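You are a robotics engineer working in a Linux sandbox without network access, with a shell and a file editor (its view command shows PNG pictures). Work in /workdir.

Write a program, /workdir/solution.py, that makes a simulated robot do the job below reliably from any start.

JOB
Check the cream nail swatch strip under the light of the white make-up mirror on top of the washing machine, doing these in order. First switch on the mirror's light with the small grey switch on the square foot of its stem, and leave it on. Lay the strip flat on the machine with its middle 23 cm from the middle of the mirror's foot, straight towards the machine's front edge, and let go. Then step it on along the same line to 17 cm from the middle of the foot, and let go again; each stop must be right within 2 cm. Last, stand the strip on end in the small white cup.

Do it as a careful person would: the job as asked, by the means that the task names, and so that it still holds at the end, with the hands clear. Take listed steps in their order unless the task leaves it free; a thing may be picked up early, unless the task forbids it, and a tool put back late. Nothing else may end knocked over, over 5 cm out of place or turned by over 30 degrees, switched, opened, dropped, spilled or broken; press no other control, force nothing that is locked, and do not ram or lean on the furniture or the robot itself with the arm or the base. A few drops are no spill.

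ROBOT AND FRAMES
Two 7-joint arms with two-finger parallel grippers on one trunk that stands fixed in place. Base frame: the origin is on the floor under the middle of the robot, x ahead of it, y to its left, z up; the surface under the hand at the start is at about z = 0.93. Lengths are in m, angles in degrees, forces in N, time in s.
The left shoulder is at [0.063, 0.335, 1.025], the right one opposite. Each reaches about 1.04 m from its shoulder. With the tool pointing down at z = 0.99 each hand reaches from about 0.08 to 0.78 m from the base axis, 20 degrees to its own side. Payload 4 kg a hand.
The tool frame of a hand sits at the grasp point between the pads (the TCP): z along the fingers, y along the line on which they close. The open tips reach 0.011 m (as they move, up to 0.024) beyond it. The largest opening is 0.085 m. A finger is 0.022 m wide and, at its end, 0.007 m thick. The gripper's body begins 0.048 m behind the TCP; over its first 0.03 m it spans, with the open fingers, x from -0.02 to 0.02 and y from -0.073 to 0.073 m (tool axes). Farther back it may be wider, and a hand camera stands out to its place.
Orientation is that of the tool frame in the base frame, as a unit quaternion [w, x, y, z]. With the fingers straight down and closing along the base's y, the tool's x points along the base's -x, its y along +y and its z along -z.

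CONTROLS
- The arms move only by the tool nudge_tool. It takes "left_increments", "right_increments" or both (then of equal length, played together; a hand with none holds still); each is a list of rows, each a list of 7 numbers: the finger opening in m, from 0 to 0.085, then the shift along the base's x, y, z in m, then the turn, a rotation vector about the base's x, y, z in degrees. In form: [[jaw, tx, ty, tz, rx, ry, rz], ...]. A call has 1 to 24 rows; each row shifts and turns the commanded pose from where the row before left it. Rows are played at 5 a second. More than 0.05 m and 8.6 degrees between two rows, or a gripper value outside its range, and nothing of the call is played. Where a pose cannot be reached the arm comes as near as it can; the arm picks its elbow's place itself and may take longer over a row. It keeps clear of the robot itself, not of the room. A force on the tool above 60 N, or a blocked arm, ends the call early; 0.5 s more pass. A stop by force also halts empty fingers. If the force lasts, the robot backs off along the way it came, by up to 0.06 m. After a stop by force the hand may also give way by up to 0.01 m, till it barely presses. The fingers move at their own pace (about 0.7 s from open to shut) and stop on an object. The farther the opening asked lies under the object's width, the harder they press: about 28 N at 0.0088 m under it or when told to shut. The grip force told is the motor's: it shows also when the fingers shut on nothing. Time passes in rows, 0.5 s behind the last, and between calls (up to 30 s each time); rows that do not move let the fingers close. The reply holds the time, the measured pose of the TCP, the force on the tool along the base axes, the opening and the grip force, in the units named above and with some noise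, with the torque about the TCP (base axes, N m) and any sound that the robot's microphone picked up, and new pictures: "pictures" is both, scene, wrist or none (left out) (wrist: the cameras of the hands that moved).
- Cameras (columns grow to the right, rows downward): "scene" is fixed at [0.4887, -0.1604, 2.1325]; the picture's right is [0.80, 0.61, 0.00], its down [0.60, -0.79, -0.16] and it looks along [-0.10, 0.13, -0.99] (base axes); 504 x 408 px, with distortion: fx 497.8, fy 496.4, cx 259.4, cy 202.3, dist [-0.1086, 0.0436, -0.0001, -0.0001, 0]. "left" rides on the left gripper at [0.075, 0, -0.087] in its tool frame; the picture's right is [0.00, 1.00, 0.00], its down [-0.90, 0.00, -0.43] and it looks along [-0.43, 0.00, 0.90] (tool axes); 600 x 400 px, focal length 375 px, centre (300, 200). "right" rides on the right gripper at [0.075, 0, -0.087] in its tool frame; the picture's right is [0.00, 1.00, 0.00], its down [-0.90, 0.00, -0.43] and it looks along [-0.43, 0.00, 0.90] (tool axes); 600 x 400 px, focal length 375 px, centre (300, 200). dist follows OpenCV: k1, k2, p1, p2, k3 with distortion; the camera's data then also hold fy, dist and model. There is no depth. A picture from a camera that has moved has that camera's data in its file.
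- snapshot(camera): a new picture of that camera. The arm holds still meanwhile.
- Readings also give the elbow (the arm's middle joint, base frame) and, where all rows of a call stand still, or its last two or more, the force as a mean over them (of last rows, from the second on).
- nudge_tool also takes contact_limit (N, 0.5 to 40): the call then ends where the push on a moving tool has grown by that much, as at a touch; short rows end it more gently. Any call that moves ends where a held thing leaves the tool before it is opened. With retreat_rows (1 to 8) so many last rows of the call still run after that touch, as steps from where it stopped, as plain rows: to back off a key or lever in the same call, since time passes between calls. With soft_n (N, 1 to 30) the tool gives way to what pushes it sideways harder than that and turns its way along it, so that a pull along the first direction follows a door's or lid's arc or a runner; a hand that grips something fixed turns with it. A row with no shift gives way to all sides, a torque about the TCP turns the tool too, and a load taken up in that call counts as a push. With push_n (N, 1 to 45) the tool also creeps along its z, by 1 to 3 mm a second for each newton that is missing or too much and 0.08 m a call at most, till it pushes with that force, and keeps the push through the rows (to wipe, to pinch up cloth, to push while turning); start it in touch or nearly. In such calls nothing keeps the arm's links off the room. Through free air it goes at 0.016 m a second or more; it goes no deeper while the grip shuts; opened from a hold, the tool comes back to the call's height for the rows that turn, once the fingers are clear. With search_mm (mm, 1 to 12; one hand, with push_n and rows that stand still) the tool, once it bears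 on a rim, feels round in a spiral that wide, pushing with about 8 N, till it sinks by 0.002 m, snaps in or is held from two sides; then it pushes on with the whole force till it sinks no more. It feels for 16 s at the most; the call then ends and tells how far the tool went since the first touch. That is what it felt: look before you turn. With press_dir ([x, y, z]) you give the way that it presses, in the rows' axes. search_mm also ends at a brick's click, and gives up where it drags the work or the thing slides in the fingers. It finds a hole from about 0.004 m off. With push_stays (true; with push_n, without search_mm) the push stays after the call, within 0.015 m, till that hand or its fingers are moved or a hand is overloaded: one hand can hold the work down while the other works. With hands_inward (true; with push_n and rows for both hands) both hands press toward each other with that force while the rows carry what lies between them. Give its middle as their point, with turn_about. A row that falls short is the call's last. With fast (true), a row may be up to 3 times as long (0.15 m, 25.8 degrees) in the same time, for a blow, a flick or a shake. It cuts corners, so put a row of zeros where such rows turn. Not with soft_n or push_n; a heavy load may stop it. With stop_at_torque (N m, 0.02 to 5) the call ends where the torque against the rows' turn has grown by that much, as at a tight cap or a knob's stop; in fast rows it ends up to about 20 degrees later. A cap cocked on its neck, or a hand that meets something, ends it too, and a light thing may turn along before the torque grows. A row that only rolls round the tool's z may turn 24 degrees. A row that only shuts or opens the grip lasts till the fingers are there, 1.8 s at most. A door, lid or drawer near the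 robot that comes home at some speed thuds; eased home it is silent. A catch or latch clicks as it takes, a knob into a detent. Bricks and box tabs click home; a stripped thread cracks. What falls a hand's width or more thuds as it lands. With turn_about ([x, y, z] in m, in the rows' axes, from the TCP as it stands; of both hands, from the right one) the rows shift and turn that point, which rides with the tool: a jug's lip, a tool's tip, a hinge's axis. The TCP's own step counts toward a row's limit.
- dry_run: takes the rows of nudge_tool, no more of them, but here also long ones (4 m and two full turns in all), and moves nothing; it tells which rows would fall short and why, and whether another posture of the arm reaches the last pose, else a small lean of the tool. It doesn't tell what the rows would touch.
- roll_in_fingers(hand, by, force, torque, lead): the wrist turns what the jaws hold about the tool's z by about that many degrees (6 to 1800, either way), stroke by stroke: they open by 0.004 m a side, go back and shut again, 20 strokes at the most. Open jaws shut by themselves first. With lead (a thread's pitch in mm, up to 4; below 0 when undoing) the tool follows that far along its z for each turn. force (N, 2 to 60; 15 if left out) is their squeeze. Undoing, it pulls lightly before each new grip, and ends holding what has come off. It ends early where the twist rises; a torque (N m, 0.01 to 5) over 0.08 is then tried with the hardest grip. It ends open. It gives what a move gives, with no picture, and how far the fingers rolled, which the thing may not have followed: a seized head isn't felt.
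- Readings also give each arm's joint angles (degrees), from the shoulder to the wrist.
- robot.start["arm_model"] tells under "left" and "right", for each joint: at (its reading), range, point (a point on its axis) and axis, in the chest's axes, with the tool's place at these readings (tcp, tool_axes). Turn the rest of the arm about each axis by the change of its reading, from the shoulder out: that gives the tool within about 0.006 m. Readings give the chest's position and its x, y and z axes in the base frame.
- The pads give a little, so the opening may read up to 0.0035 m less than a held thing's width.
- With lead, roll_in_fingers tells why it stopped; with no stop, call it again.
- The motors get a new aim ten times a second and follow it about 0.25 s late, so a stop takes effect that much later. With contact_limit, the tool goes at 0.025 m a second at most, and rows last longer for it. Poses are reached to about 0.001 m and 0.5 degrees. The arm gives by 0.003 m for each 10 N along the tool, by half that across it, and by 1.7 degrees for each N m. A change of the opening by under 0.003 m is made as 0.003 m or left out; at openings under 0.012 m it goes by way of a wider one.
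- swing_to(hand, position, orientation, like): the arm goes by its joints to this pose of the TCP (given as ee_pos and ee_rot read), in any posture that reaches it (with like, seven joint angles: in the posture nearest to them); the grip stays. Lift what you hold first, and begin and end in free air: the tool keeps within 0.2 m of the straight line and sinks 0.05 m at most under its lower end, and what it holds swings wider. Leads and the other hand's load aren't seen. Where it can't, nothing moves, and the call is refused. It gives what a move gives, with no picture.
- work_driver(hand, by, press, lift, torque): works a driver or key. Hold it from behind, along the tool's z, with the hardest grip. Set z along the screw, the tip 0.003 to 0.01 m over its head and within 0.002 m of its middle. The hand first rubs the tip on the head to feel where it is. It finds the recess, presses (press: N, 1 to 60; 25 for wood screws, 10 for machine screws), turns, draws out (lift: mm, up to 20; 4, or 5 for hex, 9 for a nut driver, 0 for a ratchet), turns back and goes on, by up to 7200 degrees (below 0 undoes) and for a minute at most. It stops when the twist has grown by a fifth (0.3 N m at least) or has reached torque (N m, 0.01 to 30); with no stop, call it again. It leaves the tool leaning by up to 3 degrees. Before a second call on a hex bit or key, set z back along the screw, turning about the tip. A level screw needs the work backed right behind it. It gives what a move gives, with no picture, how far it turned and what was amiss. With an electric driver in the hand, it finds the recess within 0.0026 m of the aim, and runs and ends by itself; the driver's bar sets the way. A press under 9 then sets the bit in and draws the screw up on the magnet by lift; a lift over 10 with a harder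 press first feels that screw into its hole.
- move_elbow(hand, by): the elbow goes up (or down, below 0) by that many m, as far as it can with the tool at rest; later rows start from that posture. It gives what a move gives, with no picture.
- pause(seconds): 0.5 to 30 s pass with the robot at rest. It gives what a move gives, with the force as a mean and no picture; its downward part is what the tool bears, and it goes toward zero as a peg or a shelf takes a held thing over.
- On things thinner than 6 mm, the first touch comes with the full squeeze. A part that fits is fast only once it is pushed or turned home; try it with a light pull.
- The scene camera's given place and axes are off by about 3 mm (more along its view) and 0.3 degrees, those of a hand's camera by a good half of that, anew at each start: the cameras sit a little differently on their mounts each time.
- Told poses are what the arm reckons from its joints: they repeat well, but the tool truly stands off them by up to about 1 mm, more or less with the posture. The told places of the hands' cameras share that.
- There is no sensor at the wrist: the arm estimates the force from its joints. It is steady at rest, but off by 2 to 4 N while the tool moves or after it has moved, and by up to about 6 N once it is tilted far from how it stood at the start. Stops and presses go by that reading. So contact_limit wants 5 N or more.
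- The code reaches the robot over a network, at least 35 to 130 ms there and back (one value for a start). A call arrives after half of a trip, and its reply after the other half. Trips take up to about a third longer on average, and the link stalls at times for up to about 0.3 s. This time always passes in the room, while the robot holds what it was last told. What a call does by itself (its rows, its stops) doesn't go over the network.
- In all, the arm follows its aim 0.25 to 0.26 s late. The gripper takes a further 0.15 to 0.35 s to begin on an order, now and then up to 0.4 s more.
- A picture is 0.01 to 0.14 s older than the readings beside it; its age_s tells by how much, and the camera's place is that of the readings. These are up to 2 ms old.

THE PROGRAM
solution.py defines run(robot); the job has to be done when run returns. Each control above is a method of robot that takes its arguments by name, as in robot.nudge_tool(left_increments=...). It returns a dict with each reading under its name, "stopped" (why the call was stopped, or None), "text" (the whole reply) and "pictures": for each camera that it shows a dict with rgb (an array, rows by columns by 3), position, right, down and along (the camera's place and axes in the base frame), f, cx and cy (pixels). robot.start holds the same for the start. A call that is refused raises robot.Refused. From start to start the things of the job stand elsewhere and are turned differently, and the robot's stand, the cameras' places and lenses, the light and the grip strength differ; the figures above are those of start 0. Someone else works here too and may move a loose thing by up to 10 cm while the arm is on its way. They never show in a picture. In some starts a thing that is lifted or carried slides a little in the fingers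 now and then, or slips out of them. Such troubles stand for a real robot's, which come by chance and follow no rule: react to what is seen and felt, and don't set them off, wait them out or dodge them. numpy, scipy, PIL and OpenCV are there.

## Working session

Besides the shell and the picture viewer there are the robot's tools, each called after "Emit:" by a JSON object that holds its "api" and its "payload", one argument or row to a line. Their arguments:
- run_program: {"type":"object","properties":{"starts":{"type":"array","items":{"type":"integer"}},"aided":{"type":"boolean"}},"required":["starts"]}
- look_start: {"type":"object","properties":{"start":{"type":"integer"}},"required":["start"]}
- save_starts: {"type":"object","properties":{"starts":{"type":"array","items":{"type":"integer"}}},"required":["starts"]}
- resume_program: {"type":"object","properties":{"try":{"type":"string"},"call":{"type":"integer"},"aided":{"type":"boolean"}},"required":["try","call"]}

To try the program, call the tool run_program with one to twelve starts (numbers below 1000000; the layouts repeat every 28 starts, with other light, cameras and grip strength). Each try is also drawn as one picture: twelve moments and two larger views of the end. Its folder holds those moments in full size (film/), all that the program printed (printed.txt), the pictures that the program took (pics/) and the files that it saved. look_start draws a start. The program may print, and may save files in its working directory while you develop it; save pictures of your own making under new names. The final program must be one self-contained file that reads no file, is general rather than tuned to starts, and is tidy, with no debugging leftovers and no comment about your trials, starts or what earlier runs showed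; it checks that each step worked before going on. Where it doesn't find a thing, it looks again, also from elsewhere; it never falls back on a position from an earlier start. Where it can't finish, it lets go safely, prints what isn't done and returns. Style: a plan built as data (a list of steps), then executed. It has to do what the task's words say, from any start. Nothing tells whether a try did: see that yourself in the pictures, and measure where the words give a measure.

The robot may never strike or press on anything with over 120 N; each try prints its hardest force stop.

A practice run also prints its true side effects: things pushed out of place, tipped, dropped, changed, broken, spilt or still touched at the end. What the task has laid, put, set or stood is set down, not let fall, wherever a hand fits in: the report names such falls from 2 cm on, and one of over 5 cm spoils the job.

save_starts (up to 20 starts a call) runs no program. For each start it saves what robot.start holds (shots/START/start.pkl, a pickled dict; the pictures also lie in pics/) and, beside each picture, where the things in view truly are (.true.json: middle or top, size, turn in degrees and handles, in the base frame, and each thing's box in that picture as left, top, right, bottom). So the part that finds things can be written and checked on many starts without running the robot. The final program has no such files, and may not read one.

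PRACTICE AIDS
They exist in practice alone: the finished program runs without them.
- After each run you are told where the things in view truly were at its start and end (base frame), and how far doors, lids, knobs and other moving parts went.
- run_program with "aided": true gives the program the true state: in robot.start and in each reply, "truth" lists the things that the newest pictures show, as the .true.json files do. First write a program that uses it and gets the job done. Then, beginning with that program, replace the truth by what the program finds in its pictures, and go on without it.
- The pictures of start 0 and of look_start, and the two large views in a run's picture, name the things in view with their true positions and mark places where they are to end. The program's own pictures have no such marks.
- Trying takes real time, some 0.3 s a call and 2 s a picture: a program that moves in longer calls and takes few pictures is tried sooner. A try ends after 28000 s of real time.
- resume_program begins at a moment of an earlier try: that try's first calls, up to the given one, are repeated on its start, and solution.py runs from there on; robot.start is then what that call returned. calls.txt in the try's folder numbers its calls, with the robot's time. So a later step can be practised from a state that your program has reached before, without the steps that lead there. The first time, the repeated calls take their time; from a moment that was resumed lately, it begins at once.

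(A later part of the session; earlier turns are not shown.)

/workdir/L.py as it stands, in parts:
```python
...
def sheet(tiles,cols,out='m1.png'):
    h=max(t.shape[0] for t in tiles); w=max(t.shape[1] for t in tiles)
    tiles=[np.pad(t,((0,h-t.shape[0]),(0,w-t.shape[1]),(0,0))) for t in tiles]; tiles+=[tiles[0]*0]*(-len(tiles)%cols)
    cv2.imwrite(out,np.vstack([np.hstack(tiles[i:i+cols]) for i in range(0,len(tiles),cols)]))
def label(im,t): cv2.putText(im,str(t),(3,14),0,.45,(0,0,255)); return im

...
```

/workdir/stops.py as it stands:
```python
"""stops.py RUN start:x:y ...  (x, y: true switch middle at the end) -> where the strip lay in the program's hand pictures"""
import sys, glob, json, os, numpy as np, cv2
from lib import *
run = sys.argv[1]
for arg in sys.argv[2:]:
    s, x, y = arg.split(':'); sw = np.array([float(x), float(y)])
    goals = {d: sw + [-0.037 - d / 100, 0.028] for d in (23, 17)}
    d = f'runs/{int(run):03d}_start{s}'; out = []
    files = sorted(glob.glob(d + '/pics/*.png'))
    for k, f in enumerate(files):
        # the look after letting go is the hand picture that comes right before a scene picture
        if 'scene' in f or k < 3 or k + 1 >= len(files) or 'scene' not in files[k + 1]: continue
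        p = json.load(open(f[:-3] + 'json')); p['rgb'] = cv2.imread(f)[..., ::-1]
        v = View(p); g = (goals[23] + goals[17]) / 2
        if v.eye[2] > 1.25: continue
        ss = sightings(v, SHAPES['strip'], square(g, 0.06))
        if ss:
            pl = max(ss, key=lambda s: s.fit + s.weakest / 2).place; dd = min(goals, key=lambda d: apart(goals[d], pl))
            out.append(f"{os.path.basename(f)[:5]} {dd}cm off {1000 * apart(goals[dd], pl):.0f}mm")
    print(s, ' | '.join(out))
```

Emit:
{"api": "run_program", "payload": {
  "starts": [5601,5603,5604,5609,5612,5614,5615,5616,5617,5618,5624,5625]
}}

```text
start 5601: the program ran to its end; ended at 192 s after 85 calls; force stops 0; side effects: none; picture: runs/024_start5601/film.png
truly, at the start (base frame, m): mirror light switch middle [0.748, -0.02, 0.958], turned to -0.0 degrees (shut 0.0, open 24.0); nail swatch middle [0.428, -0.126, 0.937], turned 90.0 degrees; washer top top [0.625, 0.025, 0.93], turned -90.0 degrees; rinsing cup middle [0.457, 0.168, 0.968], turned 11.0 degrees; washer soap drawer middle [0.377, 0.241, 0.85], slid to 0.0 (shut 0.0, open 0.2); washer power button middle [0.294, -0.155, 0.84], slid to -0.0 (shut 0.0, open 0.002); washer program dial middle [0.286, 0.03, 0.856], turned to -0.0 degrees (shut 0.0, open 315.0); make-up mirror head middle [0.711, 0.039, 1.13], turned to 0.0 degrees (shut 0.0, open 60.0); washer start button middle [0.294, -0.26, 0.84], slid to -0.0 (shut 0.0, open 0.002); make-up mirror lid middle [0.681, -0.023, 0.956], turned to -0.0 degrees (shut 0.0, open 92.0); make-up mirror middle [0.711, 0.013, 1.03], turned 0.0 degrees
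truly, at the end (base frame, m): mirror light switch middle [0.748, -0.019, 0.958], turned to 24.0 degrees (shut 0.0, open 24.0); nail swatch middle [0.456, 0.168, 0.989], turned -10.0 degrees; washer top top [0.625, 0.025, 0.93], turned -90.0 degrees; rinsing cup middle [0.457, 0.168, 0.968], turned 11.0 degrees; lint screen middle [0.45, -0.49, 0.954], turned 0.0 degrees; dryer water tank middle [0.368, -0.432, 0.848], slid to 0.0 (shut 0.0, open 0.2); lint ball middle [0.42, -0.65, 0.935], turned 150.0 degrees; washer soap drawer middle [0.377, 0.241, 0.85], slid to 0.0 (shut 0.0, open 0.2); dryer program dial middle [0.286, -0.645, 0.856], turned to -0.0 degrees (shut 0.0, open 315.0)
truly, parts that move: mirror light switch turns from 0 (shut) to 24 (open) degrees: -0 at the start, -0 to 24 on the way, 24 at the end; washer soap drawer slides from 0 (shut) to 200 (open) mm: 0 at the start, 0 to 0 on the way, 0 at the end; washer power button slides from 0 (shut) to 2 (open) mm: -0 at the start, -0 to -0 on the way, -0 at the end; washer program dial turns from 0 (shut) to 315 (open) degrees: -0 at the start, -0 to -0 on the way, -0 at the end; make-up mirror head turns from 0 (shut) to 60 (open) degrees: 0 at the start, 0 to 0 on the way, 0 at the end; washer start button slides from 0 (shut) to 2 (open) mm: -0 at the start, -0 to -0 on the way, -0 at the end; make-up mirror lid turns from 0 (shut) to 92 (open) degrees: -0 at the start, -0 to -0 on the way, -0 at the end; dryer water tank slides from 0 (shut) to 200 (open) mm: 0 at the start, 0 to 0 on the way, 0 at the end
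Done: switch on the mirror's light
Done: lay the strip 23 cm from the mirror's foot
Done: step the strip on to 17 cm from the mirror's foot
Done: stand the strip on end in the cup

start 5603: the program ran to its end; ended at 186 s after 83 calls; force stops 0; side effects: none; picture: runs/024_start5603/film.png
truly, at the start (base frame, m): mirror light switch middle [0.94, -0.098, 0.958], turned to -0.0 degrees (shut 0.0, open 24.0); nail swatch middle [0.549, -0.33, 0.937], turned 90.0 degrees; washer top top [0.725, -0.025, 0.93], turned -90.0 degrees; rinsing cup middle [0.453, 0.216, 0.968], turned -112.0 degrees; washer power button middle [0.394, -0.205, 0.84], slid to -0.0 (shut 0.0, open 0.002); washer start button middle [0.394, -0.31, 0.84], slid to -0.0 (shut 0.0, open 0.002); washer program dial middle [0.386, -0.02, 0.856], turned to -0.0 degrees (shut 0.0, open 315.0); washer soap drawer middle [0.477, 0.191, 0.85], slid to 0.0 (shut 0.0, open 0.2); gel polish pot middle [0.67, -0.208, 0.939], turned 0.0 degrees; lint screen middle [0.55, -0.54, 0.954], turned 0.0 degrees; dryer water tank middle [0.468, -0.482, 0.848], slid to 0.0 (shut 0.0, open 0.2)
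truly, at the end (base frame, m): mirror light switch middle [0.94, -0.097, 0.958], turned to 24.0 degrees (shut 0.0, open 24.0); nail swatch middle [0.453, 0.219, 0.989], turned -10.0 degrees; washer top top [0.725, -0.025, 0.93], turned -90.0 degrees; rinsing cup middle [0.453, 0.216, 0.968], turned -112.0 degrees; lint screen middle [0.55, -0.54, 0.954], turned 0.0 degrees; washer start button middle [0.394, -0.31, 0.84], slid to -0.0 (shut 0.0, open 0.002); dryer water tank middle [0.468, -0.482, 0.848], slid to 0.0 (shut 0.0, open 0.2); washer power button middle [0.394, -0.205, 0.84], slid to -0.0 (shut 0.0, open 0.002); washer soap drawer middle [0.477, 0.191, 0.85], slid to 0.0 (shut 0.0, open 0.2); dryer program dial middle [0.386, -0.695, 0.856], turned to -0.0 degrees (shut 0.0, open 315.0)
truly, parts that move: mirror light switch turns from 0 (shut) to 24 (open) degrees: -0 at the start, -0 to 24 on the way, 24 at the end; washer power button slides from 0 (shut) to 2 (open) mm: -0 at the start, -0 to -0 on the way, -0 at the end; washer start button slides from 0 (shut) to 2 (open) mm: -0 at the start, -0 to -0 on the way, -0 at the end; washer program dial turns from 0 (shut) to 315 (open) degrees: -0 at the start, -0 to -0 on the way, -0 at the end; washer soap drawer slides from 0 (shut) to 200 (open) mm: 0 at the start, 0 to 0 on the way, 0 at the end; dryer water tank slides from 0 (shut) to 200 (open) mm: 0 at the start, 0 to 0 on the way, 0 at the end; dryer program dial turns from 0 (shut) to 315 (open) degrees: -0 at the start, -0 to -0 on the way, -0 at the end; make-up mirror lid turns from 0 (shut) to 92 (open) degrees: -0 at the start, -0 to -0 on the way, -0 at the end
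Done: switch on the mirror's light
Done: lay the strip 23 cm from the mirror's foot
Done: step the strip on to 17 cm from the mirror's foot
Done: stand the strip on end in the cup

start 5604: the program ran to its end; ended at 187 s after 84 calls; force stops 0; side effects: none; picture: runs/024_start5604/film.png
truly, at the start (base frame, m): mirror light switch middle [0.904, -0.075, 0.958], turned to -0.0 degrees (shut 0.0, open 24.0); nail swatch middle [0.779, -0.194, 0.937], turned 90.0 degrees; washer top top [0.675, -0.025, 0.93], turned -90.0 degrees; rinsing cup middle [0.834, 0.167, 0.968], turned -16.0 degrees; washer power button middle [0.344, -0.205, 0.84], slid to -0.0 (shut 0.0, open 0.002); washer program dial middle [0.336, -0.02, 0.856], turned to -0.0 degrees (shut 0.0, open 315.0); washer start button middle [0.344, -0.31, 0.84], slid to -0.0 (shut 0.0, open 0.002); washer soap drawer middle [0.427, 0.191, 0.85], slid to 0.0 (shut 0.0, open 0.2)
truly, at the end (base frame, m): mirror light switch middle [0.904, -0.073, 0.958], turned to 23.9 degrees (shut 0.0, open 24.0); nail swatch middle [0.841, 0.166, 0.989], turned -130.0 degrees; washer top top [0.675, -0.025, 0.93], turned -90.0 degrees; rinsing cup middle [0.835, 0.167, 0.968], turned -16.0 degrees; lint screen middle [0.5, -0.54, 0.954], turned 0.0 degrees; dryer water tank middle [0.418, -0.482, 0.848], slid to 0.0 (shut 0.0, open 0.2); lint ball middle [0.47, -0.7, 0.935], turned 150.0 degrees; washer soap drawer middle [0.427, 0.191, 0.85], slid to 0.0 (shut 0.0, open 0.2); dryer program dial middle [0.336, -0.695, 0.856], turned to -0.0 degrees (shut 0.0, open 315.0)
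truly, parts that move: mirror light switch turns from 0 (shut) to 24 (open) degrees: -0 at the start, -0 to 24 on the way, 23.9 at the end; washer power button slides from 0 (shut) to 2 (open) mm: -0 at the start, -0 to -0 on the way, -0 at the end; washer program dial turns from 0 (shut) to 315 (open) degrees: -0 at the start, -0 to -0 on the way, -0 at the end; washer start button slides from 0 (shut) to 2 (open) mm: -0 at the start, -0 to -0 on the way, -0 at the end; washer soap drawer slides from 0 (shut) to 200 (open) mm: 0 at the start, 0 to 0 on the way, 0 at the end; dryer water tank slides from 0 (shut) to 200 (open) mm: 0 at the start, 0 to 0 on the way, 0 at the end; dryer program dial turns from 0 (shut) to 315 (open) degrees: -0 at the start, -0 to -0 on the way, -0 at the end; make-up mirror lid turns from 0 (shut) to 92 (open) degrees: -0 at the start, -0 to -0 on the way, -0 at the end
Done: switch on the mirror's light
Done: lay the strip 23 cm from the mirror's foot
Done: step the strip on to 17 cm from the mirror's foot
Done: stand the strip on end in the cup

start 5609: the program ran to its end; ended at 165 s after 71 calls; force stops 0; side effects: none; picture: runs/024_start5609/film.png
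truly, at the start (base frame, m): mirror light switch middle [0.777, -0.159, 0.958], turned to -0.0 degrees (shut 0.0, open 24.0); nail swatch middle [0.516, -0.217, 0.937], turned 90.0 degrees; washer top top [0.625, -0.025, 0.93], turned -90.0 degrees; rinsing cup middle [0.534, 0.099, 0.968], turned 66.0 degrees; washer soap drawer middle [0.377, 0.191, 0.85], slid to 0.0 (shut 0.0, open 0.2); washer program dial middle [0.286, -0.02, 0.856], turned to -0.0 degrees (shut 0.0, open 315.0); washer power button middle [0.294, -0.205, 0.84], slid to -0.0 (shut 0.0, open 0.002); washer start button middle [0.294, -0.31, 0.84], slid to -0.0 (shut 0.0, open 0.002); gel polish pot middle [0.607, -0.31, 0.939], turned 0.0 degrees; make-up mirror head middle [0.74, -0.1, 1.13], turned to 0.0 degrees (shut 0.0, open 60.0)
truly, at the end (base frame, m): mirror light switch middle [0.777, -0.157, 0.958], turned to 24.0 degrees (shut 0.0, open 24.0); nail swatch middle [0.534, 0.097, 0.989], turned -170.0 degrees; washer top top [0.625, -0.025, 0.93], turned -90.0 degrees; rinsing cup middle [0.534, 0.099, 0.968], turned 66.0 degrees; lint screen middle [0.45, -0.54, 0.954], turned 0.0 degrees; dryer water tank middle [0.368, -0.482, 0.848], slid to 0.0 (shut 0.0, open 0.2); gel polish pot middle [0.607, -0.31, 0.939], turned 0.0 degrees; lint ball middle [0.42, -0.7, 0.935], turned 150.0 degrees; washer soap drawer middle [0.377, 0.191, 0.85], slid to 0.0 (shut 0.0, open 0.2); dryer program dial middle [0.286, -0.695, 0.856], turned to -0.0 degrees (shut 0.0, open 315.0)
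truly, parts that move: mirror light switch turns from 0 (shut) to 24 (open) degrees: -0 at the start, -0 to 24 on the way, 24 at the end; washer soap drawer slides from 0 (shut) to 200 (open) mm: 0 at the start, 0 to 0 on the way, 0 at the end; washer program dial turns from 0 (shut) to 315 (open) degrees: -0 at the start, -0 to -0 on the way, -0 at the end; washer power button slides from 0 (shut) to 2 (open) mm: -0 at the start, -0 to -0 on the way, -0 at the end; washer start button slides from 0 (shut) to 2 (open) mm: -0 at the start, -0 to -0 on the way, -0 at the end; make-up mirror head turns from 0 (shut) to 60 (open) degrees: 0 at the start, 0 to 0 on the way, 0 at the end; dryer water tank slides from 0 (shut) to 200 (open) mm: 0 at the start, 0 to 0 on the way, 0 at the end; dryer program dial turns from 0 (shut) to 315 (open) degrees: -0 at the start, -0 to -0 on the way, -0 at the end
Done: switch on the mirror's light
Done: lay the strip 23 cm from the mirror's foot
Done: step the strip on to 17 cm from the mirror's foot
Done: stand the strip on end in the cup

start 5612: the program ran to its end; ended at 210 s after 89 calls; force stops 0; side effects: none; picture: runs/024_start5612/film.png
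truly, at the start (base frame, m): mirror light switch middle [0.712, -0.001, 0.958], turned to -0.0 degrees (shut 0.0, open 24.0); nail swatch middle [0.52, -0.051, 0.937], turned 90.0 degrees; washer top top [0.625, -0.025, 0.93], turned -90.0 degrees; rinsing cup middle [0.461, 0.158, 0.968], turned 123.0 degrees; washer soap drawer middle [0.377, 0.191, 0.85], slid to 0.0 (shut 0.0, open 0.2); washer power button middle [0.294, -0.205, 0.84], slid to -0.0 (shut 0.0, open 0.002); washer program dial middle [0.286, -0.02, 0.856], turned to -0.0 degrees (shut 0.0, open 315.0); make-up mirror head middle [0.675, 0.058, 1.13], turned to 0.0 degrees (shut 0.0, open 60.0); washer start button middle [0.294, -0.31, 0.84], slid to -0.0 (shut 0.0, open 0.002); gel polish pot middle [0.611, -0.31, 0.939], turned 0.0 degrees; make-up mirror lid middle [0.645, -0.004, 0.956], turned to -0.0 degrees (shut 0.0, open 92.0)
truly, at the end (base frame, m): mirror light switch middle [0.712, 0.001, 0.958], turned to 24.0 degrees (shut 0.0, open 24.0); nail swatch middle [0.463, 0.162, 0.989], turned -10.0 degrees; washer top top [0.625, -0.025, 0.93], turned -90.0 degrees; rinsing cup middle [0.461, 0.158, 0.968], turned 123.0 degrees; lint screen middle [0.45, -0.54, 0.954], turned 0.0 degrees; dryer water tank middle [0.368, -0.482, 0.848], slid to 0.0 (shut 0.0, open 0.2); gel polish pot middle [0.611, -0.31, 0.939], turned 0.0 degrees; washer soap drawer middle [0.377, 0.191, 0.85], slid to 0.0 (shut 0.0, open 0.2); water heater dial middle [0.435, 0.748, 0.96], turned to 90.0 degrees (shut 0.0, open 180.0); dryer program dial middle [0.286, -0.695, 0.856], turned to -0.0 degrees (shut 0.0, open 315.0)
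truly, parts that move: mirror light switch turns from 0 (shut) to 24 (open) degrees: -0 at the start, -0 to 24 on the way, 24 at the end; washer soap drawer slides from 0 (shut) to 200 (open) mm: 0 at the start, 0 to 0 on the way, 0 at the end; washer power button slides from 0 (shut) to 2 (open) mm: -0 at the start, -0 to -0 on the way, -0 at the end; washer program dial turns from 0 (shut) to 315 (open) degrees: -0 at the start, -0 to -0 on the way, -0 at the end; make-up mirror head turns from 0 (shut) to 60 (open) degrees: 0 at the start, 0 to 0 on the way, 0 at the end; washer start button slides from 0 (shut) to 2 (open) mm: -0 at the start, -0 to -0 on the way, -0 at the end; make-up mirror lid turns from 0 (shut) to 92 (open) degrees: -0 at the start, -0 to -0 on the way, -0 at the end; water heater dial turns from 0 (shut) to 180 (open) degrees: 90 at the start, 90 to 90 on the way, 90 at the end
Done: switch on the mirror's light
Done: lay the strip 23 cm from the mirror's foot
Done: step the strip on to 17 cm from the mirror's foot
Setback while trying to stand the strip on end in the cup: stopped in row 9 (left hand): the held thing left the tool; the commanded pose is now the measured one
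Done: stand the strip on end in the cup

start 5614: the program ran to its end; ended at 165 s after 73 calls; force stops 0; side effects: none; picture: runs/024_start5614/film.png
truly, at the start (base frame, m): mirror light switch middle [0.709, 0.011, 0.958], turned to -0.0 degrees (shut 0.0, open 24.0); nail swatch middle [0.544, -0.283, 0.937], turned 90.0 degrees; washer top top [0.675, -0.025, 0.93], turned -90.0 degrees; rinsing cup middle [0.564, 0.261, 0.968], turned 178.0 degrees; make-up mirror head middle [0.672, 0.07, 1.13], turned to 0.0 degrees (shut 0.0, open 60.0); washer power button middle [0.344, -0.205, 0.84], slid to -0.0 (shut 0.0, open 0.002); washer soap drawer middle [0.427, 0.191, 0.85], slid to 0.0 (shut 0.0, open 0.2); washer program dial middle [0.336, -0.02, 0.856], turned to -0.0 degrees (shut 0.0, open 315.0); gel polish pot middle [0.62, -0.215, 0.939], turned 0.0 degrees; washer start button middle [0.344, -0.31, 0.84], slid to -0.0 (shut 0.0, open 0.002); make-up mirror lid middle [0.642, 0.008, 0.956], turned to -0.0 degrees (shut 0.0, open 92.0); make-up mirror middle [0.672, 0.044, 1.03], turned 0.0 degrees
truly, at the end (base frame, m): mirror light switch middle [0.709, 0.013, 0.958], turned to 24.0 degrees (shut 0.0, open 24.0); nail swatch middle [0.566, 0.257, 0.989], turned -130.0 degrees; washer top top [0.675, -0.025, 0.93], turned -90.0 degrees; rinsing cup middle [0.564, 0.261, 0.968], turned 178.0 degrees; lint screen middle [0.5, -0.54, 0.954], turned 0.0 degrees; dryer water tank middle [0.418, -0.482, 0.848], slid to 0.0 (shut 0.0, open 0.2); lint ball middle [0.47, -0.7, 0.935], turned 150.0 degrees; washer soap drawer middle [0.427, 0.191, 0.85], slid to 0.0 (shut 0.0, open 0.2); lint ball middle [0.44,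 -0.74, 0.935], turned 0.0 degrees; dryer program dial middle [0.336, -0.695, 0.856], turned to -0.0 degrees (shut 0.0, open 315.0); gel polish pot middle [0.62, -0.215, 0.939], turned 0.0 degrees
truly, parts that move: mirror light switch turns from 0 (shut) to 24 (open) degrees: -0 at the start, -0 to 24 on the way, 24 at the end; make-up mirror head turns from 0 (shut) to 60 (open) degrees: 0 at the start, 0 to 0 on the way, 0 at the end; washer power button slides from 0 (shut) to 2 (open) mm: -0 at the start, -0 to -0 on the way, -0 at the end; washer soap drawer slides from 0 (shut) to 200 (open) mm: 0 at the start, 0 to 0 on the way, 0 at the end; washer program dial turns from 0 (shut) to 315 (open) degrees: -0 at the start, -0 to -0 on the way, -0 at the end; washer start button slides from 0 (shut) to 2 (open) mm: -0 at the start, -0 to -0 on the way, -0 at the end; make-up mirror lid turns from 0 (shut) to 92 (open) degrees: -0 at the start, -0 to -0 on the way, -0 at the end; dryer water tank slides from 0 (shut) to 200 (open) mm: 0 at the start, 0 to 0 on the way, 0 at the end
Done: switch on the mirror's light
Done: lay the strip 23 cm from the mirror's foot
Done: step the strip on to 17 cm from the mirror's foot
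Done: stand the strip on end in the cup

start 5615: the program ran to its end; ended at 167 s after 74 calls; force stops 0; side effects: none; picture: runs/024_start5615/film.png
truly, at the start (base frame, m): mirror light switch middle [0.78, -0.113, 0.958], turned to -0.0 degrees (shut 0.0, open 24.0); nail swatch middle [0.526, -0.113, 0.937], turned 90.0 degrees; washer top top [0.675, 0.025, 0.93], turned -90.0 degrees; rinsing cup middle [0.652, 0.18, 0.968], turned 108.0 degrees; washer power button middle [0.344, -0.155, 0.84], slid to -0.0 (shut 0.0, open 0.002); washer start button middle [0.344, -0.26, 0.84], slid to -0.0 (shut 0.0, open 0.002); washer program dial middle [0.336, 0.03, 0.856], turned to -0.0 degrees (shut 0.0, open 315.0); gel polish pot middle [0.62, -0.223, 0.939], turned 0.0 degrees; washer soap drawer middle [0.427, 0.241, 0.85], slid to 0.0 (shut 0.0, open 0.2); make-up mirror head middle [0.743, -0.054, 1.13], turned to 0.0 degrees (shut 0.0, open 60.0); dryer water tank middle [0.418, -0.432, 0.848], slid to 0.0 (shut 0.0, open 0.2); lint screen middle [0.5, -0.49, 0.954], turned 0.0 degrees
truly, at the end (base frame, m): mirror light switch middle [0.78, -0.111, 0.958], turned to 24.0 degrees (shut 0.0, open 24.0); nail swatch middle [0.655, 0.181, 0.989], turned -129.0 degrees; washer top top [0.675, 0.025, 0.93], turned -90.0 degrees; rinsing cup middle [0.652, 0.18, 0.968], turned 108.0 degrees; lint screen middle [0.5, -0.49, 0.954], turned 0.0 degrees; dryer water tank middle [0.418, -0.432, 0.848], slid to 0.0 (shut 0.0, open 0.2); lint ball middle [0.47, -0.65, 0.935], turned 150.0 degrees; washer soap drawer middle [0.427, 0.241, 0.85], slid to 0.0 (shut 0.0, open 0.2); dryer program dial middle [0.336, -0.645, 0.856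], turned to -0.0 degrees (shut 0.0, open 315.0); gel polish pot middle [0.62, -0.223, 0.939], turned 0.0 degrees
truly, parts that move: mirror light switch turns from 0 (shut) to 24 (open) degrees: -0 at the start, -0 to 24 on the way, 24 at the end; washer power button slides from 0 (shut) to 2 (open) mm: -0 at the start, -0 to -0 on the way, -0 at the end; washer start button slides from 0 (shut) to 2 (open) mm: -0 at the start, -0 to -0 on the way, -0 at the end; washer program dial turns from 0 (shut) to 315 (open) degrees: -0 at the start, -0 to -0 on the way, -0 at the end; washer soap drawer slides from 0 (shut) to 200 (open) mm: 0 at the start, 0 to 0 on the way, 0 at the end; make-up mirror head turns from 0 (shut) to 60 (open) degrees: 0 at the start, 0 to 0 on the way, 0 at the end; dryer water tank slides from 0 (shut) to 200 (open) mm: 0 at the start, 0 to 0 on the way, 0 at the end; make-up mirror lid turns from 0 (shut) to 92 (open) degrees: -0 at the start, -0 to -0 on the way, -0 at the end
Done: switch on the mirror's light
Done: lay the strip 23 cm from the mirror's foot
Done: step the strip on to 17 cm from the mirror's foot
Done: stand the strip on end in the cup

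start 5616: the program ran to its end; ended at 167 s after 73 calls; force stops 0; side effects: none; picture: runs/024_start5616/film.png
truly, at the start (base frame, m): mirror light switch middle [0.766, 0.051, 0.958], turned to -0.0 degrees (shut 0.0, open 24.0); nail swatch middle [0.502, -0.14, 0.937], turned 90.0 degrees; washer top top [0.675, -0.025, 0.93], turned -90.0 degrees; rinsing cup middle [0.786, 0.27, 0.968], turned 167.0 degrees; washer program dial middle [0.336, -0.02, 0.856], turned to -0.0 degrees (shut 0.0, open 315.0); washer power button middle [0.344, -0.205, 0.84], slid to -0.0 (shut 0.0, open 0.002); washer soap drawer middle [0.427, 0.191, 0.85], slid to 0.0 (shut 0.0, open 0.2); make-up mirror head middle [0.729, 0.11, 1.13], turned to 0.0 degrees (shut 0.0, open 60.0); washer start button middle [0.344, -0.31, 0.84], slid to -0.0 (shut 0.0, open 0.002); make-up mirror lid middle [0.699, 0.048, 0.956], turned to -0.0 degrees (shut 0.0, open 92.0)
truly, at the end (base frame, m): mirror light switch middle [0.766, 0.052, 0.958], turned to 24.0 degrees (shut 0.0, open 24.0); nail swatch middle [0.785, 0.269, 0.989], turned -131.0 degrees; washer top top [0.675, -0.025, 0.93], turned -90.0 degrees; rinsing cup middle [0.786, 0.27, 0.968], turned 167.0 degrees; lint screen middle [0.5, -0.54, 0.954], turned 0.0 degrees; dryer water tank middle [0.418, -0.482, 0.848], slid to 0.0 (shut 0.0, open 0.2); washer soap drawer middle [0.427, 0.191, 0.85], slid to 0.0 (shut 0.0, open 0.2); dryer program dial middle [0.336, -0.695, 0.856], turned to -0.0 degrees (shut 0.0, open 315.0)
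truly, parts that move: mirror light switch turns from 0 (shut) to 24 (open) degrees: -0 at the start, -0 to 24 on the way, 24 at the end; washer program dial turns from 0 (shut) to 315 (open) degrees: -0 at the start, -0 to -0 on the way, -0 at the end; washer power button slides from 0 (shut) to 2 (open) mm: -0 at the start, -0 to -0 on the way, -0 at the end; washer soap drawer slides from 0 (shut) to 200 (open) mm: 0 at the start, 0 to 0 on the way, 0 at the end; make-up mirror head turns from 0 (shut) to 60 (open) degrees: 0 at the start, 0 to 0 on the way, 0 at the end; washer start button slides from 0 (shut) to 2 (open) mm: -0 at the start, -0 to -0 on the way, -0 at the end; make-up mirror lid turns from 0 (shut) to 92 (open) degrees: -0 at the start, -0 to -0 on the way, -0 at the end; dryer water tank slides from 0 (shut) to 200 (open) mm: 0 at the start, 0 to 0 on the way, 0 at the end
Done: switch on the mirror's light
Done: lay the strip 23 cm from the mirror's foot
Done: step the strip on to 17 cm from the mirror's foot
Done: stand the strip on end in the cup

start 5617: the program ran to its end; ended at 155 s after 72 calls; force stops 0; side effects: none; picture: runs/024_start5617/film.png
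truly, at the start (base frame, m): mirror light switch middle [0.739, -0.021, 0.958], turned to -0.0 degrees (shut 0.0, open 24.0); nail swatch middle [0.348, -0.25, 0.937], turned 90.0 degrees; washer top top [0.625, -0.025, 0.93], turned -90.0 degrees; rinsing cup middle [0.359, 0.081, 0.968], turned 112.0 degrees; gel polish pot middle [0.521, -0.31, 0.939], turned 0.0 degrees; washer soap drawer middle [0.377, 0.191, 0.85], slid to 0.0 (shut 0.0, open 0.2); washer power button middle [0.294, -0.205, 0.84], slid to -0.0 (shut 0.0, open 0.002); make-up mirror head middle [0.702, 0.038, 1.13], turned to 0.0 degrees (shut 0.0, open 60.0); washer program dial middle [0.286, -0.02, 0.856], turned to -0.0 degrees (shut 0.0, open 315.0); washer start button middle [0.294, -0.31, 0.84], slid to -0.0 (shut 0.0, open 0.002); make-up mirror lid middle [0.672, -0.024, 0.956], turned to -0.0 degrees (shut 0.0, open 92.0); make-up mirror middle [0.702, 0.012, 1.03], turned 0.0 degrees
truly, at the end (base frame, m): mirror light switch middle [0.739, -0.02, 0.958], turned to 24.0 degrees (shut 0.0, open 24.0); nail swatch middle [0.362, 0.084, 0.989], turned 9.0 degrees; washer top top [0.625, -0.025, 0.93], turned -90.0 degrees; rinsing cup middle [0.359, 0.081, 0.968], turned 112.0 degrees; lint screen middle [0.45, -0.54, 0.954], turned 0.0 degrees; gel polish pot middle [0.521, -0.31, 0.939], turned 0.0 degrees; dryer water tank middle [0.368, -0.482, 0.848], slid to 0.0 (shut 0.0, open 0.2); washer power button middle [0.294, -0.205, 0.84], slid to -0.0 (shut 0.0, open 0.002); washer soap drawer middle [0.377, 0.191, 0.85], slid to 0.0 (shut 0.0, open 0.2); dryer program dial middle [0.286, -0.695, 0.856], turned to -0.0 degrees (shut 0.0, open 315.0)
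truly, parts that move: mirror light switch turns from 0 (shut) to 24 (open) degrees: -0 at the start, -0 to 24 on the way, 24 at the end; washer soap drawer slides from 0 (shut) to 200 (open) mm: 0 at the start, 0 to 0 on the way, 0 at the end; washer power button slides from 0 (shut) to 2 (open) mm: -0 at the start, -0 to -0 on the way, -0 at the end; make-up mirror head turns from 0 (shut) to 60 (open) degrees: 0 at the start, 0 to 0 on the way, 0 at the end; washer program dial turns from 0 (shut) to 315 (open) degrees: -0 at the start, -0 to -0 on the way, -0 at the end; washer start button slides from 0 (shut) to 2 (open) mm: -0 at the start, -0 to -0 on the way, -0 at the end; make-up mirror lid turns from 0 (shut) to 92 (open) degrees: -0 at the start, -0 to -0 on the way, -0 at the end; dryer water tank slides from 0 (shut) to 200 (open) mm: 0 at the start, 0 to 0 on the way, 0 at the end
Done: switch on the mirror's light
Done: lay the strip 23 cm from the mirror's foot
Done: step the strip on to 17 cm from the mirror's foot
Done: stand the strip on end in the cup

start 5618: the program ran to its end; ended at 188 s after 82 calls; force stops 0; side effects: none; picture: runs/024_start5618/film.png
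truly, at the start (base frame, m): mirror light switch middle [0.793, -0.038, 0.958], turned to -0.0 degrees (shut 0.0, open 24.0); nail swatch middle [0.578, -0.234, 0.937], turned 90.0 degrees; washer top top [0.675, -0.025, 0.93], turned -90.0 degrees; rinsing cup middle [0.378, -0.024, 0.968], turned 135.0 degrees; washer power button middle [0.344, -0.205, 0.84], slid to -0.0 (shut 0.0, open 0.002); washer soap drawer middle [0.427, 0.191, 0.85], slid to 0.0 (shut 0.0, open 0.2); washer program dial middle [0.336, -0.02, 0.856], turned to -0.0 degrees (shut 0.0, open 315.0); washer start button middle [0.344, -0.31, 0.84], slid to -0.0 (shut 0.0, open 0.002); make-up mirror head middle [0.756, 0.021, 1.13], turned to 0.0 degrees (shut 0.0, open 60.0); gel polish pot middle [0.667, -0.31, 0.939], turned 0.0 degrees
truly, at the end (base frame, m): mirror light switch middle [0.793, -0.036, 0.958], turned to 24.0 degrees (shut 0.0, open 24.0); nail swatch middle [0.378, -0.021, 0.989], turned 9.0 degrees; washer top top [0.675, -0.025, 0.93], turned -90.0 degrees; rinsing cup middle [0.378, -0.024, 0.968], turned 135.0 degrees; lint screen middle [0.5, -0.54, 0.954], turned 0.0 degrees; dryer water tank middle [0.418, -0.482, 0.848], slid to 0.0 (shut 0.0, open 0.2); washer power button middle [0.344, -0.205, 0.84], slid to -0.0 (shut 0.0, open 0.002); lint ball middle [0.47, -0.7, 0.935], turned 150.0 degrees; washer soap drawer middle [0.427, 0.191, 0.85], slid to 0.0 (shut 0.0, open 0.2); dryer program dial middle [0.336, -0.695, 0.856], turned to -0.0 degrees (shut 0.0, open 315.0); water heater dial middle [0.485, 0.748, 0.96], turned to 90.0 degrees (shut 0.0, open 180.0); gel polish pot middle [0.667, -0.31, 0.939], turned 0.0 degrees; lint ball middle [0.57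, -0.73, 0.935], turned 100.0 degrees
truly, parts that move: mirror light switch turns from 0 (shut) to 24 (open) degrees: -0 at the start, -0 to 24 on the way, 24 at the end; washer power button slides from 0 (shut) to 2 (open) mm: -0 at the start, -0 to -0 on the way, -0 at the end; washer soap drawer slides from 0 (shut) to 200 (open) mm: 0 at the start, 0 to 0 on the way, 0 at the end; washer program dial turns from 0 (shut) to 315 (open) degrees: -0 at the start, -0 to -0 on the way, -0 at the end; washer start button slides from 0 (shut) to 2 (open) mm: -0 at the start, -0 to -0 on the way, -0 at the end; make-up mirror head turns from 0 (shut) to 60 (open) degrees: 0 at the start, 0 to 0 on the way, 0 at the end; water heater dial turns from 0 (shut) to 180 (open) degrees: 90 at the start, 90 to 90 on the way, 90 at the end; dryer water tank slides from 0 (shut) to 200 (open) mm: 0 at the start, 0 to 0 on the way, 0 at the end
Done: switch on the mirror's light
Done: lay the strip 23 cm from the mirror's foot
Done: step the strip on to 17 cm from the mirror's foot
Done: stand the strip on end in the cup

start 5624: the program ran to its end; ended at 297 s after 130 calls; force stops 0; side effects: none; picture: runs/024_start5624/film.png
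truly, at the start (base frame, m): mirror light switch middle [0.717, 0.082, 0.958], turned to -0.0 degrees (shut 0.0, open 24.0); nail swatch middle [0.402, -0.006, 0.937], turned 90.0 degrees; washer top top [0.625, -0.075, 0.93], turned -90.0 degrees; rinsing cup middle [0.367, 0.225, 0.968], turned -45.0 degrees; make-up mirror head middle [0.68, 0.141, 1.13], turned to 0.0 degrees (shut 0.0, open 60.0); make-up mirror lid middle [0.65, 0.079, 0.956], turned to -0.0 degrees (shut 0.0, open 92.0); washer soap drawer middle [0.377, 0.141, 0.85], slid to 0.0 (shut 0.0, open 0.2); make-up mirror middle [0.68, 0.115, 1.03], turned 0.0 degrees; gel polish pot middle [0.57, -0.305, 0.939], turned 0.0 degrees; washer program dial middle [0.286, -0.07, 0.856], turned to -0.0 degrees (shut 0.0, open 315.0)
truly, at the end (base frame, m): mirror light switch middle [0.717, 0.083, 0.958], turned to 24.0 degrees (shut 0.0, open 24.0); nail swatch middle [0.37, 0.223, 0.989], turned 9.0 degrees; washer top top [0.625, -0.075, 0.93], turned -90.0 degrees; rinsing cup middle [0.367, 0.225, 0.968], turned -45.0 degrees; lint screen middle [0.45, -0.59, 0.954], turned 0.0 degrees; dryer water tank middle [0.368, -0.532, 0.848], slid to 0.0 (shut 0.0, open 0.2); gel polish pot middle [0.57, -0.305, 0.939], turned 0.0 degrees; water heater dial middle [0.435, 0.698, 0.96], turned to 90.0 degrees (shut 0.0, open 180.0); lint ball middle [0.42, -0.75, 0.935], turned 150.0 degrees; washer soap drawer middle [0.377, 0.141, 0.85], slid to 0.0 (shut 0.0, open 0.2); dryer program dial middle [0.286, -0.745, 0.856], turned to -0.0 degrees (shut 0.0, open 315.0); make-up mirror head middle [0.68, 0.14, 1.13], turned to 0.0 degrees (shut 0.0, open 60.0)
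truly, parts that move: mirror light switch turns from 0 (shut) to 24 (open) degrees: -0 at the start, -0 to 24 on the way, 24 at the end; make-up mirror head turns from 0 (shut) to 60 (open) degrees: 0 at the start, 0 to 0 on the way, 0 at the end; make-up mirror lid turns from 0 (shut) to 92 (open) degrees: -0 at the start, -0 to -0 on the way, -0 at the end; washer soap drawer slides from 0 (shut) to 200 (open) mm: 0 at the start, 0 to 0 on the way, 0 at the end; washer program dial turns from 0 (shut) to 315 (open) degrees: -0 at the start, -0 to -0 on the way, -0 at the end; water heater dial turns from 0 (shut) to 180 (open) degrees: 90 at the start, 90 to 90 on the way, 90 at the end; dryer water tank slides from 0 (shut) to 200 (open) mm: 0 at the start, 0 to 0 on the way, 0 at the end; dryer program dial turns from 0 (shut) to 315 (open) degrees: -0 at the start, -0 to -0 on the way, -0 at the end
Done: switch on the mirror's light
Setback while trying to lay the strip 23 cm from the mirror's foot: stopped in row 4 (left hand): the held thing left the tool; the commanded pose is now the measured one
Setback while trying to lay the strip 23 cm from the mirror's foot: stopped in row 4 (left hand): the held thing left the tool; the commanded pose is now the measured one
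Done: lay the strip 23 cm from the mirror's foot
Done: step the strip on to 17 cm from the mirror's foot
Setback while trying to stand the strip on end in the cup: stopped in row 7 (right hand): the held thing left the tool; the commanded pose is now the measured one
Done: stand the strip on end in the cup

start 5625: the program ran to its end; ended at 181 s after 84 calls; force stops 0; side effects: none; picture: runs/024_start5625/film.png
truly, at the start (base frame, m): mirror light switch middle [0.89, -0.073, 0.958], turned to -0.0 degrees (shut 0.0, open 24.0); nail swatch middle [0.426, -0.252, 0.937], turned 90.0 degrees; washer top top [0.675, -0.075, 0.93], turned -90.0 degrees; rinsing cup middle [0.657, 0.158, 0.968], turned 42.0 degrees; washer soap drawer middle [0.427, 0.141, 0.85], slid to 0.0 (shut 0.0, open 0.2); washer power button middle [0.344, -0.255, 0.84], slid to -0.0 (shut 0.0, open 0.002); washer program dial middle [0.336, -0.07, 0.856], turned to -0.0 degrees (shut 0.0, open 315.0); washer start button middle [0.344, -0.36, 0.84], slid to -0.0 (shut 0.0, open 0.002)
truly, at the end (base frame, m): mirror light switch middle [0.89, -0.071, 0.958], turned to 24.0 degrees (shut 0.0, open 24.0); nail swatch middle [0.659, 0.16, 0.989], turned -30.0 degrees; washer top top [0.675, -0.075, 0.93], turned -90.0 degrees; rinsing cup middle [0.657, 0.158, 0.968], turned 42.0 degrees; lint screen middle [0.5, -0.59, 0.954], turned 0.0 degrees; dryer water tank middle [0.418, -0.532, 0.848], slid to 0.0 (shut 0.0, open 0.2); gel polish pot middle [0.69, -0.36, 0.939], turned 0.0 degrees; washer soap drawer middle [0.427, 0.141, 0.85], slid to 0.0 (shut 0.0, open 0.2); dryer program dial middle [0.336, -0.745, 0.856], turned to -0.0 degrees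 (shut 0.0, open 315.0)
truly, parts that move: mirror light switch turns from 0 (shut) to 24 (open) degrees: -0 at the start, -0 to 24 on the way, 24 at the end; washer soap drawer slides from 0 (shut) to 200 (open) mm: 0 at the start, 0 to 0 on the way, 0 at the end; washer power button slides from 0 (shut) to 2 (open) mm: -0 at the start, -0 to -0 on the way, -0 at the end; washer program dial turns from 0 (shut) to 315 (open) degrees: -0 at the start, -0 to -0 on the way, -0 at the end; washer start button slides from 0 (shut) to 2 (open) mm: -0 at the start, -0 to -0 on the way, -0 at the end; dryer water tank slides from 0 (shut) to 200 (open) mm: 0 at the start, 0 to 0 on the way, 0 at the end; make-up mirror head turns from 0 (shut) to 60 (open) degrees: 0 at the start, 0 to 0 on the way, 0 at the end; make-up mirror lid turns from 0 (shut) to 92 (open) degrees: -0 at the start, -0 to -0 on the way, -0 at the end
Done: switch on the mirror's light
Done: lay the strip 23 cm from the mirror's foot
Done: step the strip on to 17 cm from the mirror's foot
Done: stand the strip on end in the cup
```

```bash
cd /workdir && export OMP_NUM_THREADS=1; python stops.py 24 5601:.748:-.019 5603:.94:-.097 5604:.904:-.073 5609:.777:-.157 5612:.712:.001 5614:.709:.013 5615:.78:-.111 5616:.766:.052 5617:.739:-.02 5618:.793:-.036 5624:.717:.083 5625:.89:-.071; ls runs/024_start5624 runs/024_start5624/pics | tr '\n' ' '; echo; sed -n 20,48p runs/024_start5624/calls.txt | cut -c1-220
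```

```text
5601 058_r 23cm off 3mm | 079_r 17cm off 3mm | 087_r 17cm off 3mm
5603 040_r 23cm off 1mm | 061_r 17cm off 2mm | 086_r 23cm off 35mm
5604 039_r 23cm off 3mm | 075_l 17cm off 2mm | 084_l 17cm off 2mm
5609 039_r 23cm off 6mm | 063_l 17cm off 1mm | 071_l 17cm off 2mm
5612 042_l 23cm off 2mm | 063_l 17cm off 1mm | 071_l 17cm off 1mm | 090_r 17cm off 39mm
5614 040_r 23cm off 3mm | 064_l 17cm off 2mm | 072_l 17cm off 2mm
5615 043_l 23cm off 3mm | 064_l 17cm off 3mm | 072_l 17cm off 3mm
5616 039_r 23cm off 3mm | 064_l 17cm off 2mm | 072_l 17cm off 2mm
5617 040_r 23cm off 3mm | 061_r 17cm off 1mm | 070_r 17cm off 1mm
5618 054_r 23cm off 4mm | 075_r 17cm off 4mm | 083_r 17cm off 4mm
5624 049_l 23cm off 6mm | 067_l 17cm off 47mm | 088_l 23cm off 1mm | 107_l 17cm off 1mm | 118_r 17cm off 1mm | 136_r 17cm off 25mm
5625 056_r 23cm off 3mm | 076_r 17cm off 2mm | 084_r 17cm off 2mm
runs/024_start5624: calls.txt film film.png pics printed.txt solution.py  runs/024_start5624/pics: 000_left.json 000_left.png 000_right.json 000_right.png 000_scene.json 000_scene.png 005_scene.json 005_scene.png 008_right.json 008_right.png 012_right.json 012_right.png 019_right.json 019_right.png 020_scene.json 020_scene.png 025_left.json 025_left.png 029_left.json 029_left.png 042_scene.json 042_scene.png 045_left.json 045_left.png 049_left.json 049_left.png 060_scene.json 060_scene.png 063_left.json 063_left.png 067_left.json 067_left.png 069_scene.json 069_scene.png 073_left.json 073_left.png 076_left.json 076_left.png 088_left.json 088_left.png 089_scene.json 089_scene.png 090_scene.json 090_scene.png 092_left.json 092_left.png 096_left.json 096_left.png 107_left.json 107_left.png 108_scene.json 108_scene.png 109_scene.json 109_scene.png 114_right.json 114_right.png 118_right.json 118_right.png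 122_scene.json 122_scene.png 130_scene.json 130_scene.png 133_right.json 133_right.png 136_right.json 136_right.png 141_scene.json 141_scene.png 145_right.json 145_right.png 148_right.json 148_right.png 158_scene.json 158_scene.png 
20 53.6 s nudge_tool
21 57.5 s nudge_tool
22 57.6 s snapshot
23 60.6 s nudge_tool
24 62.0 s nudge_tool
25 63.4 s nudge_tool
26 65.0 s nudge_tool
27 66.3 s nudge_tool
28 67.7 s nudge_tool
29 70.5 s nudge_tool
30 71.9 s swing_to
31 73.6 s nudge_tool
32 73.7 s snapshot
33 82.8 s nudge_tool
34 82.9 s snapshot
35 85.8 s nudge_tool
36 89.8 s nudge_tool
37 89.8 s snapshot
38 93.0 s nudge_tool
39 94.6 s nudge_tool
40 96.0 s nudge_tool
41 97.3 s nudge_tool
42 98.8 s nudge_tool
43 102.2 s nudge_tool
44 103.8 s swing_to
45 105.7 s nudge_tool
46 105.8 s snapshot
47 115.1 s nudge_tool
48 115.2 s snapshot
```

View /workdir/runs/024_start5624/film.png

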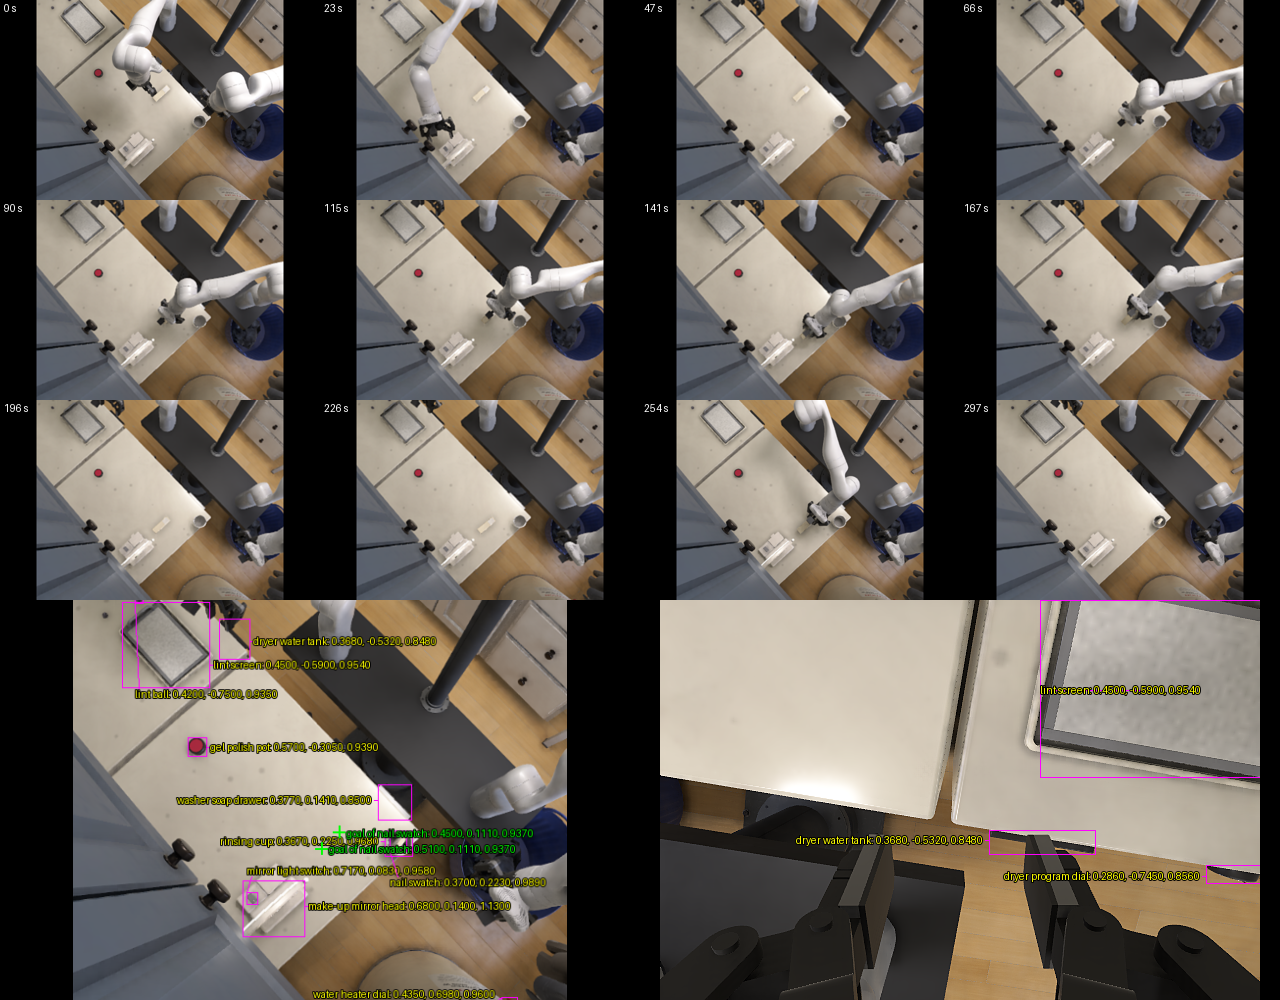

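```bash
cd /workdir && python - <<'E'
import cv2
from L import sheet,label
t=[]
for s,f in (('5624','029_left'),('5624','049_left'),('5624','067_left'),('5624','118_right'),('5624','136_right'),('5612','071_left')):
    t.append(label(cv2.resize(cv2.imread(f'runs/024_start{s}/pics/{f}.png'),(480,320)),s+' '+f))
sheet(t,3)
E
```

```text
(no output)
```

View /workdir/m1.png

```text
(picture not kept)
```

```bash
cd /workdir && md5sum solution.py final_v3.py && ls runs | tail -3
```

```text
e842dcf54a986ffebf7791d4057cdc1c  solution.py
e842dcf54a986ffebf7791d4057cdc1c  final_v3.py
024_start5618
024_start5624
024_start5625
```

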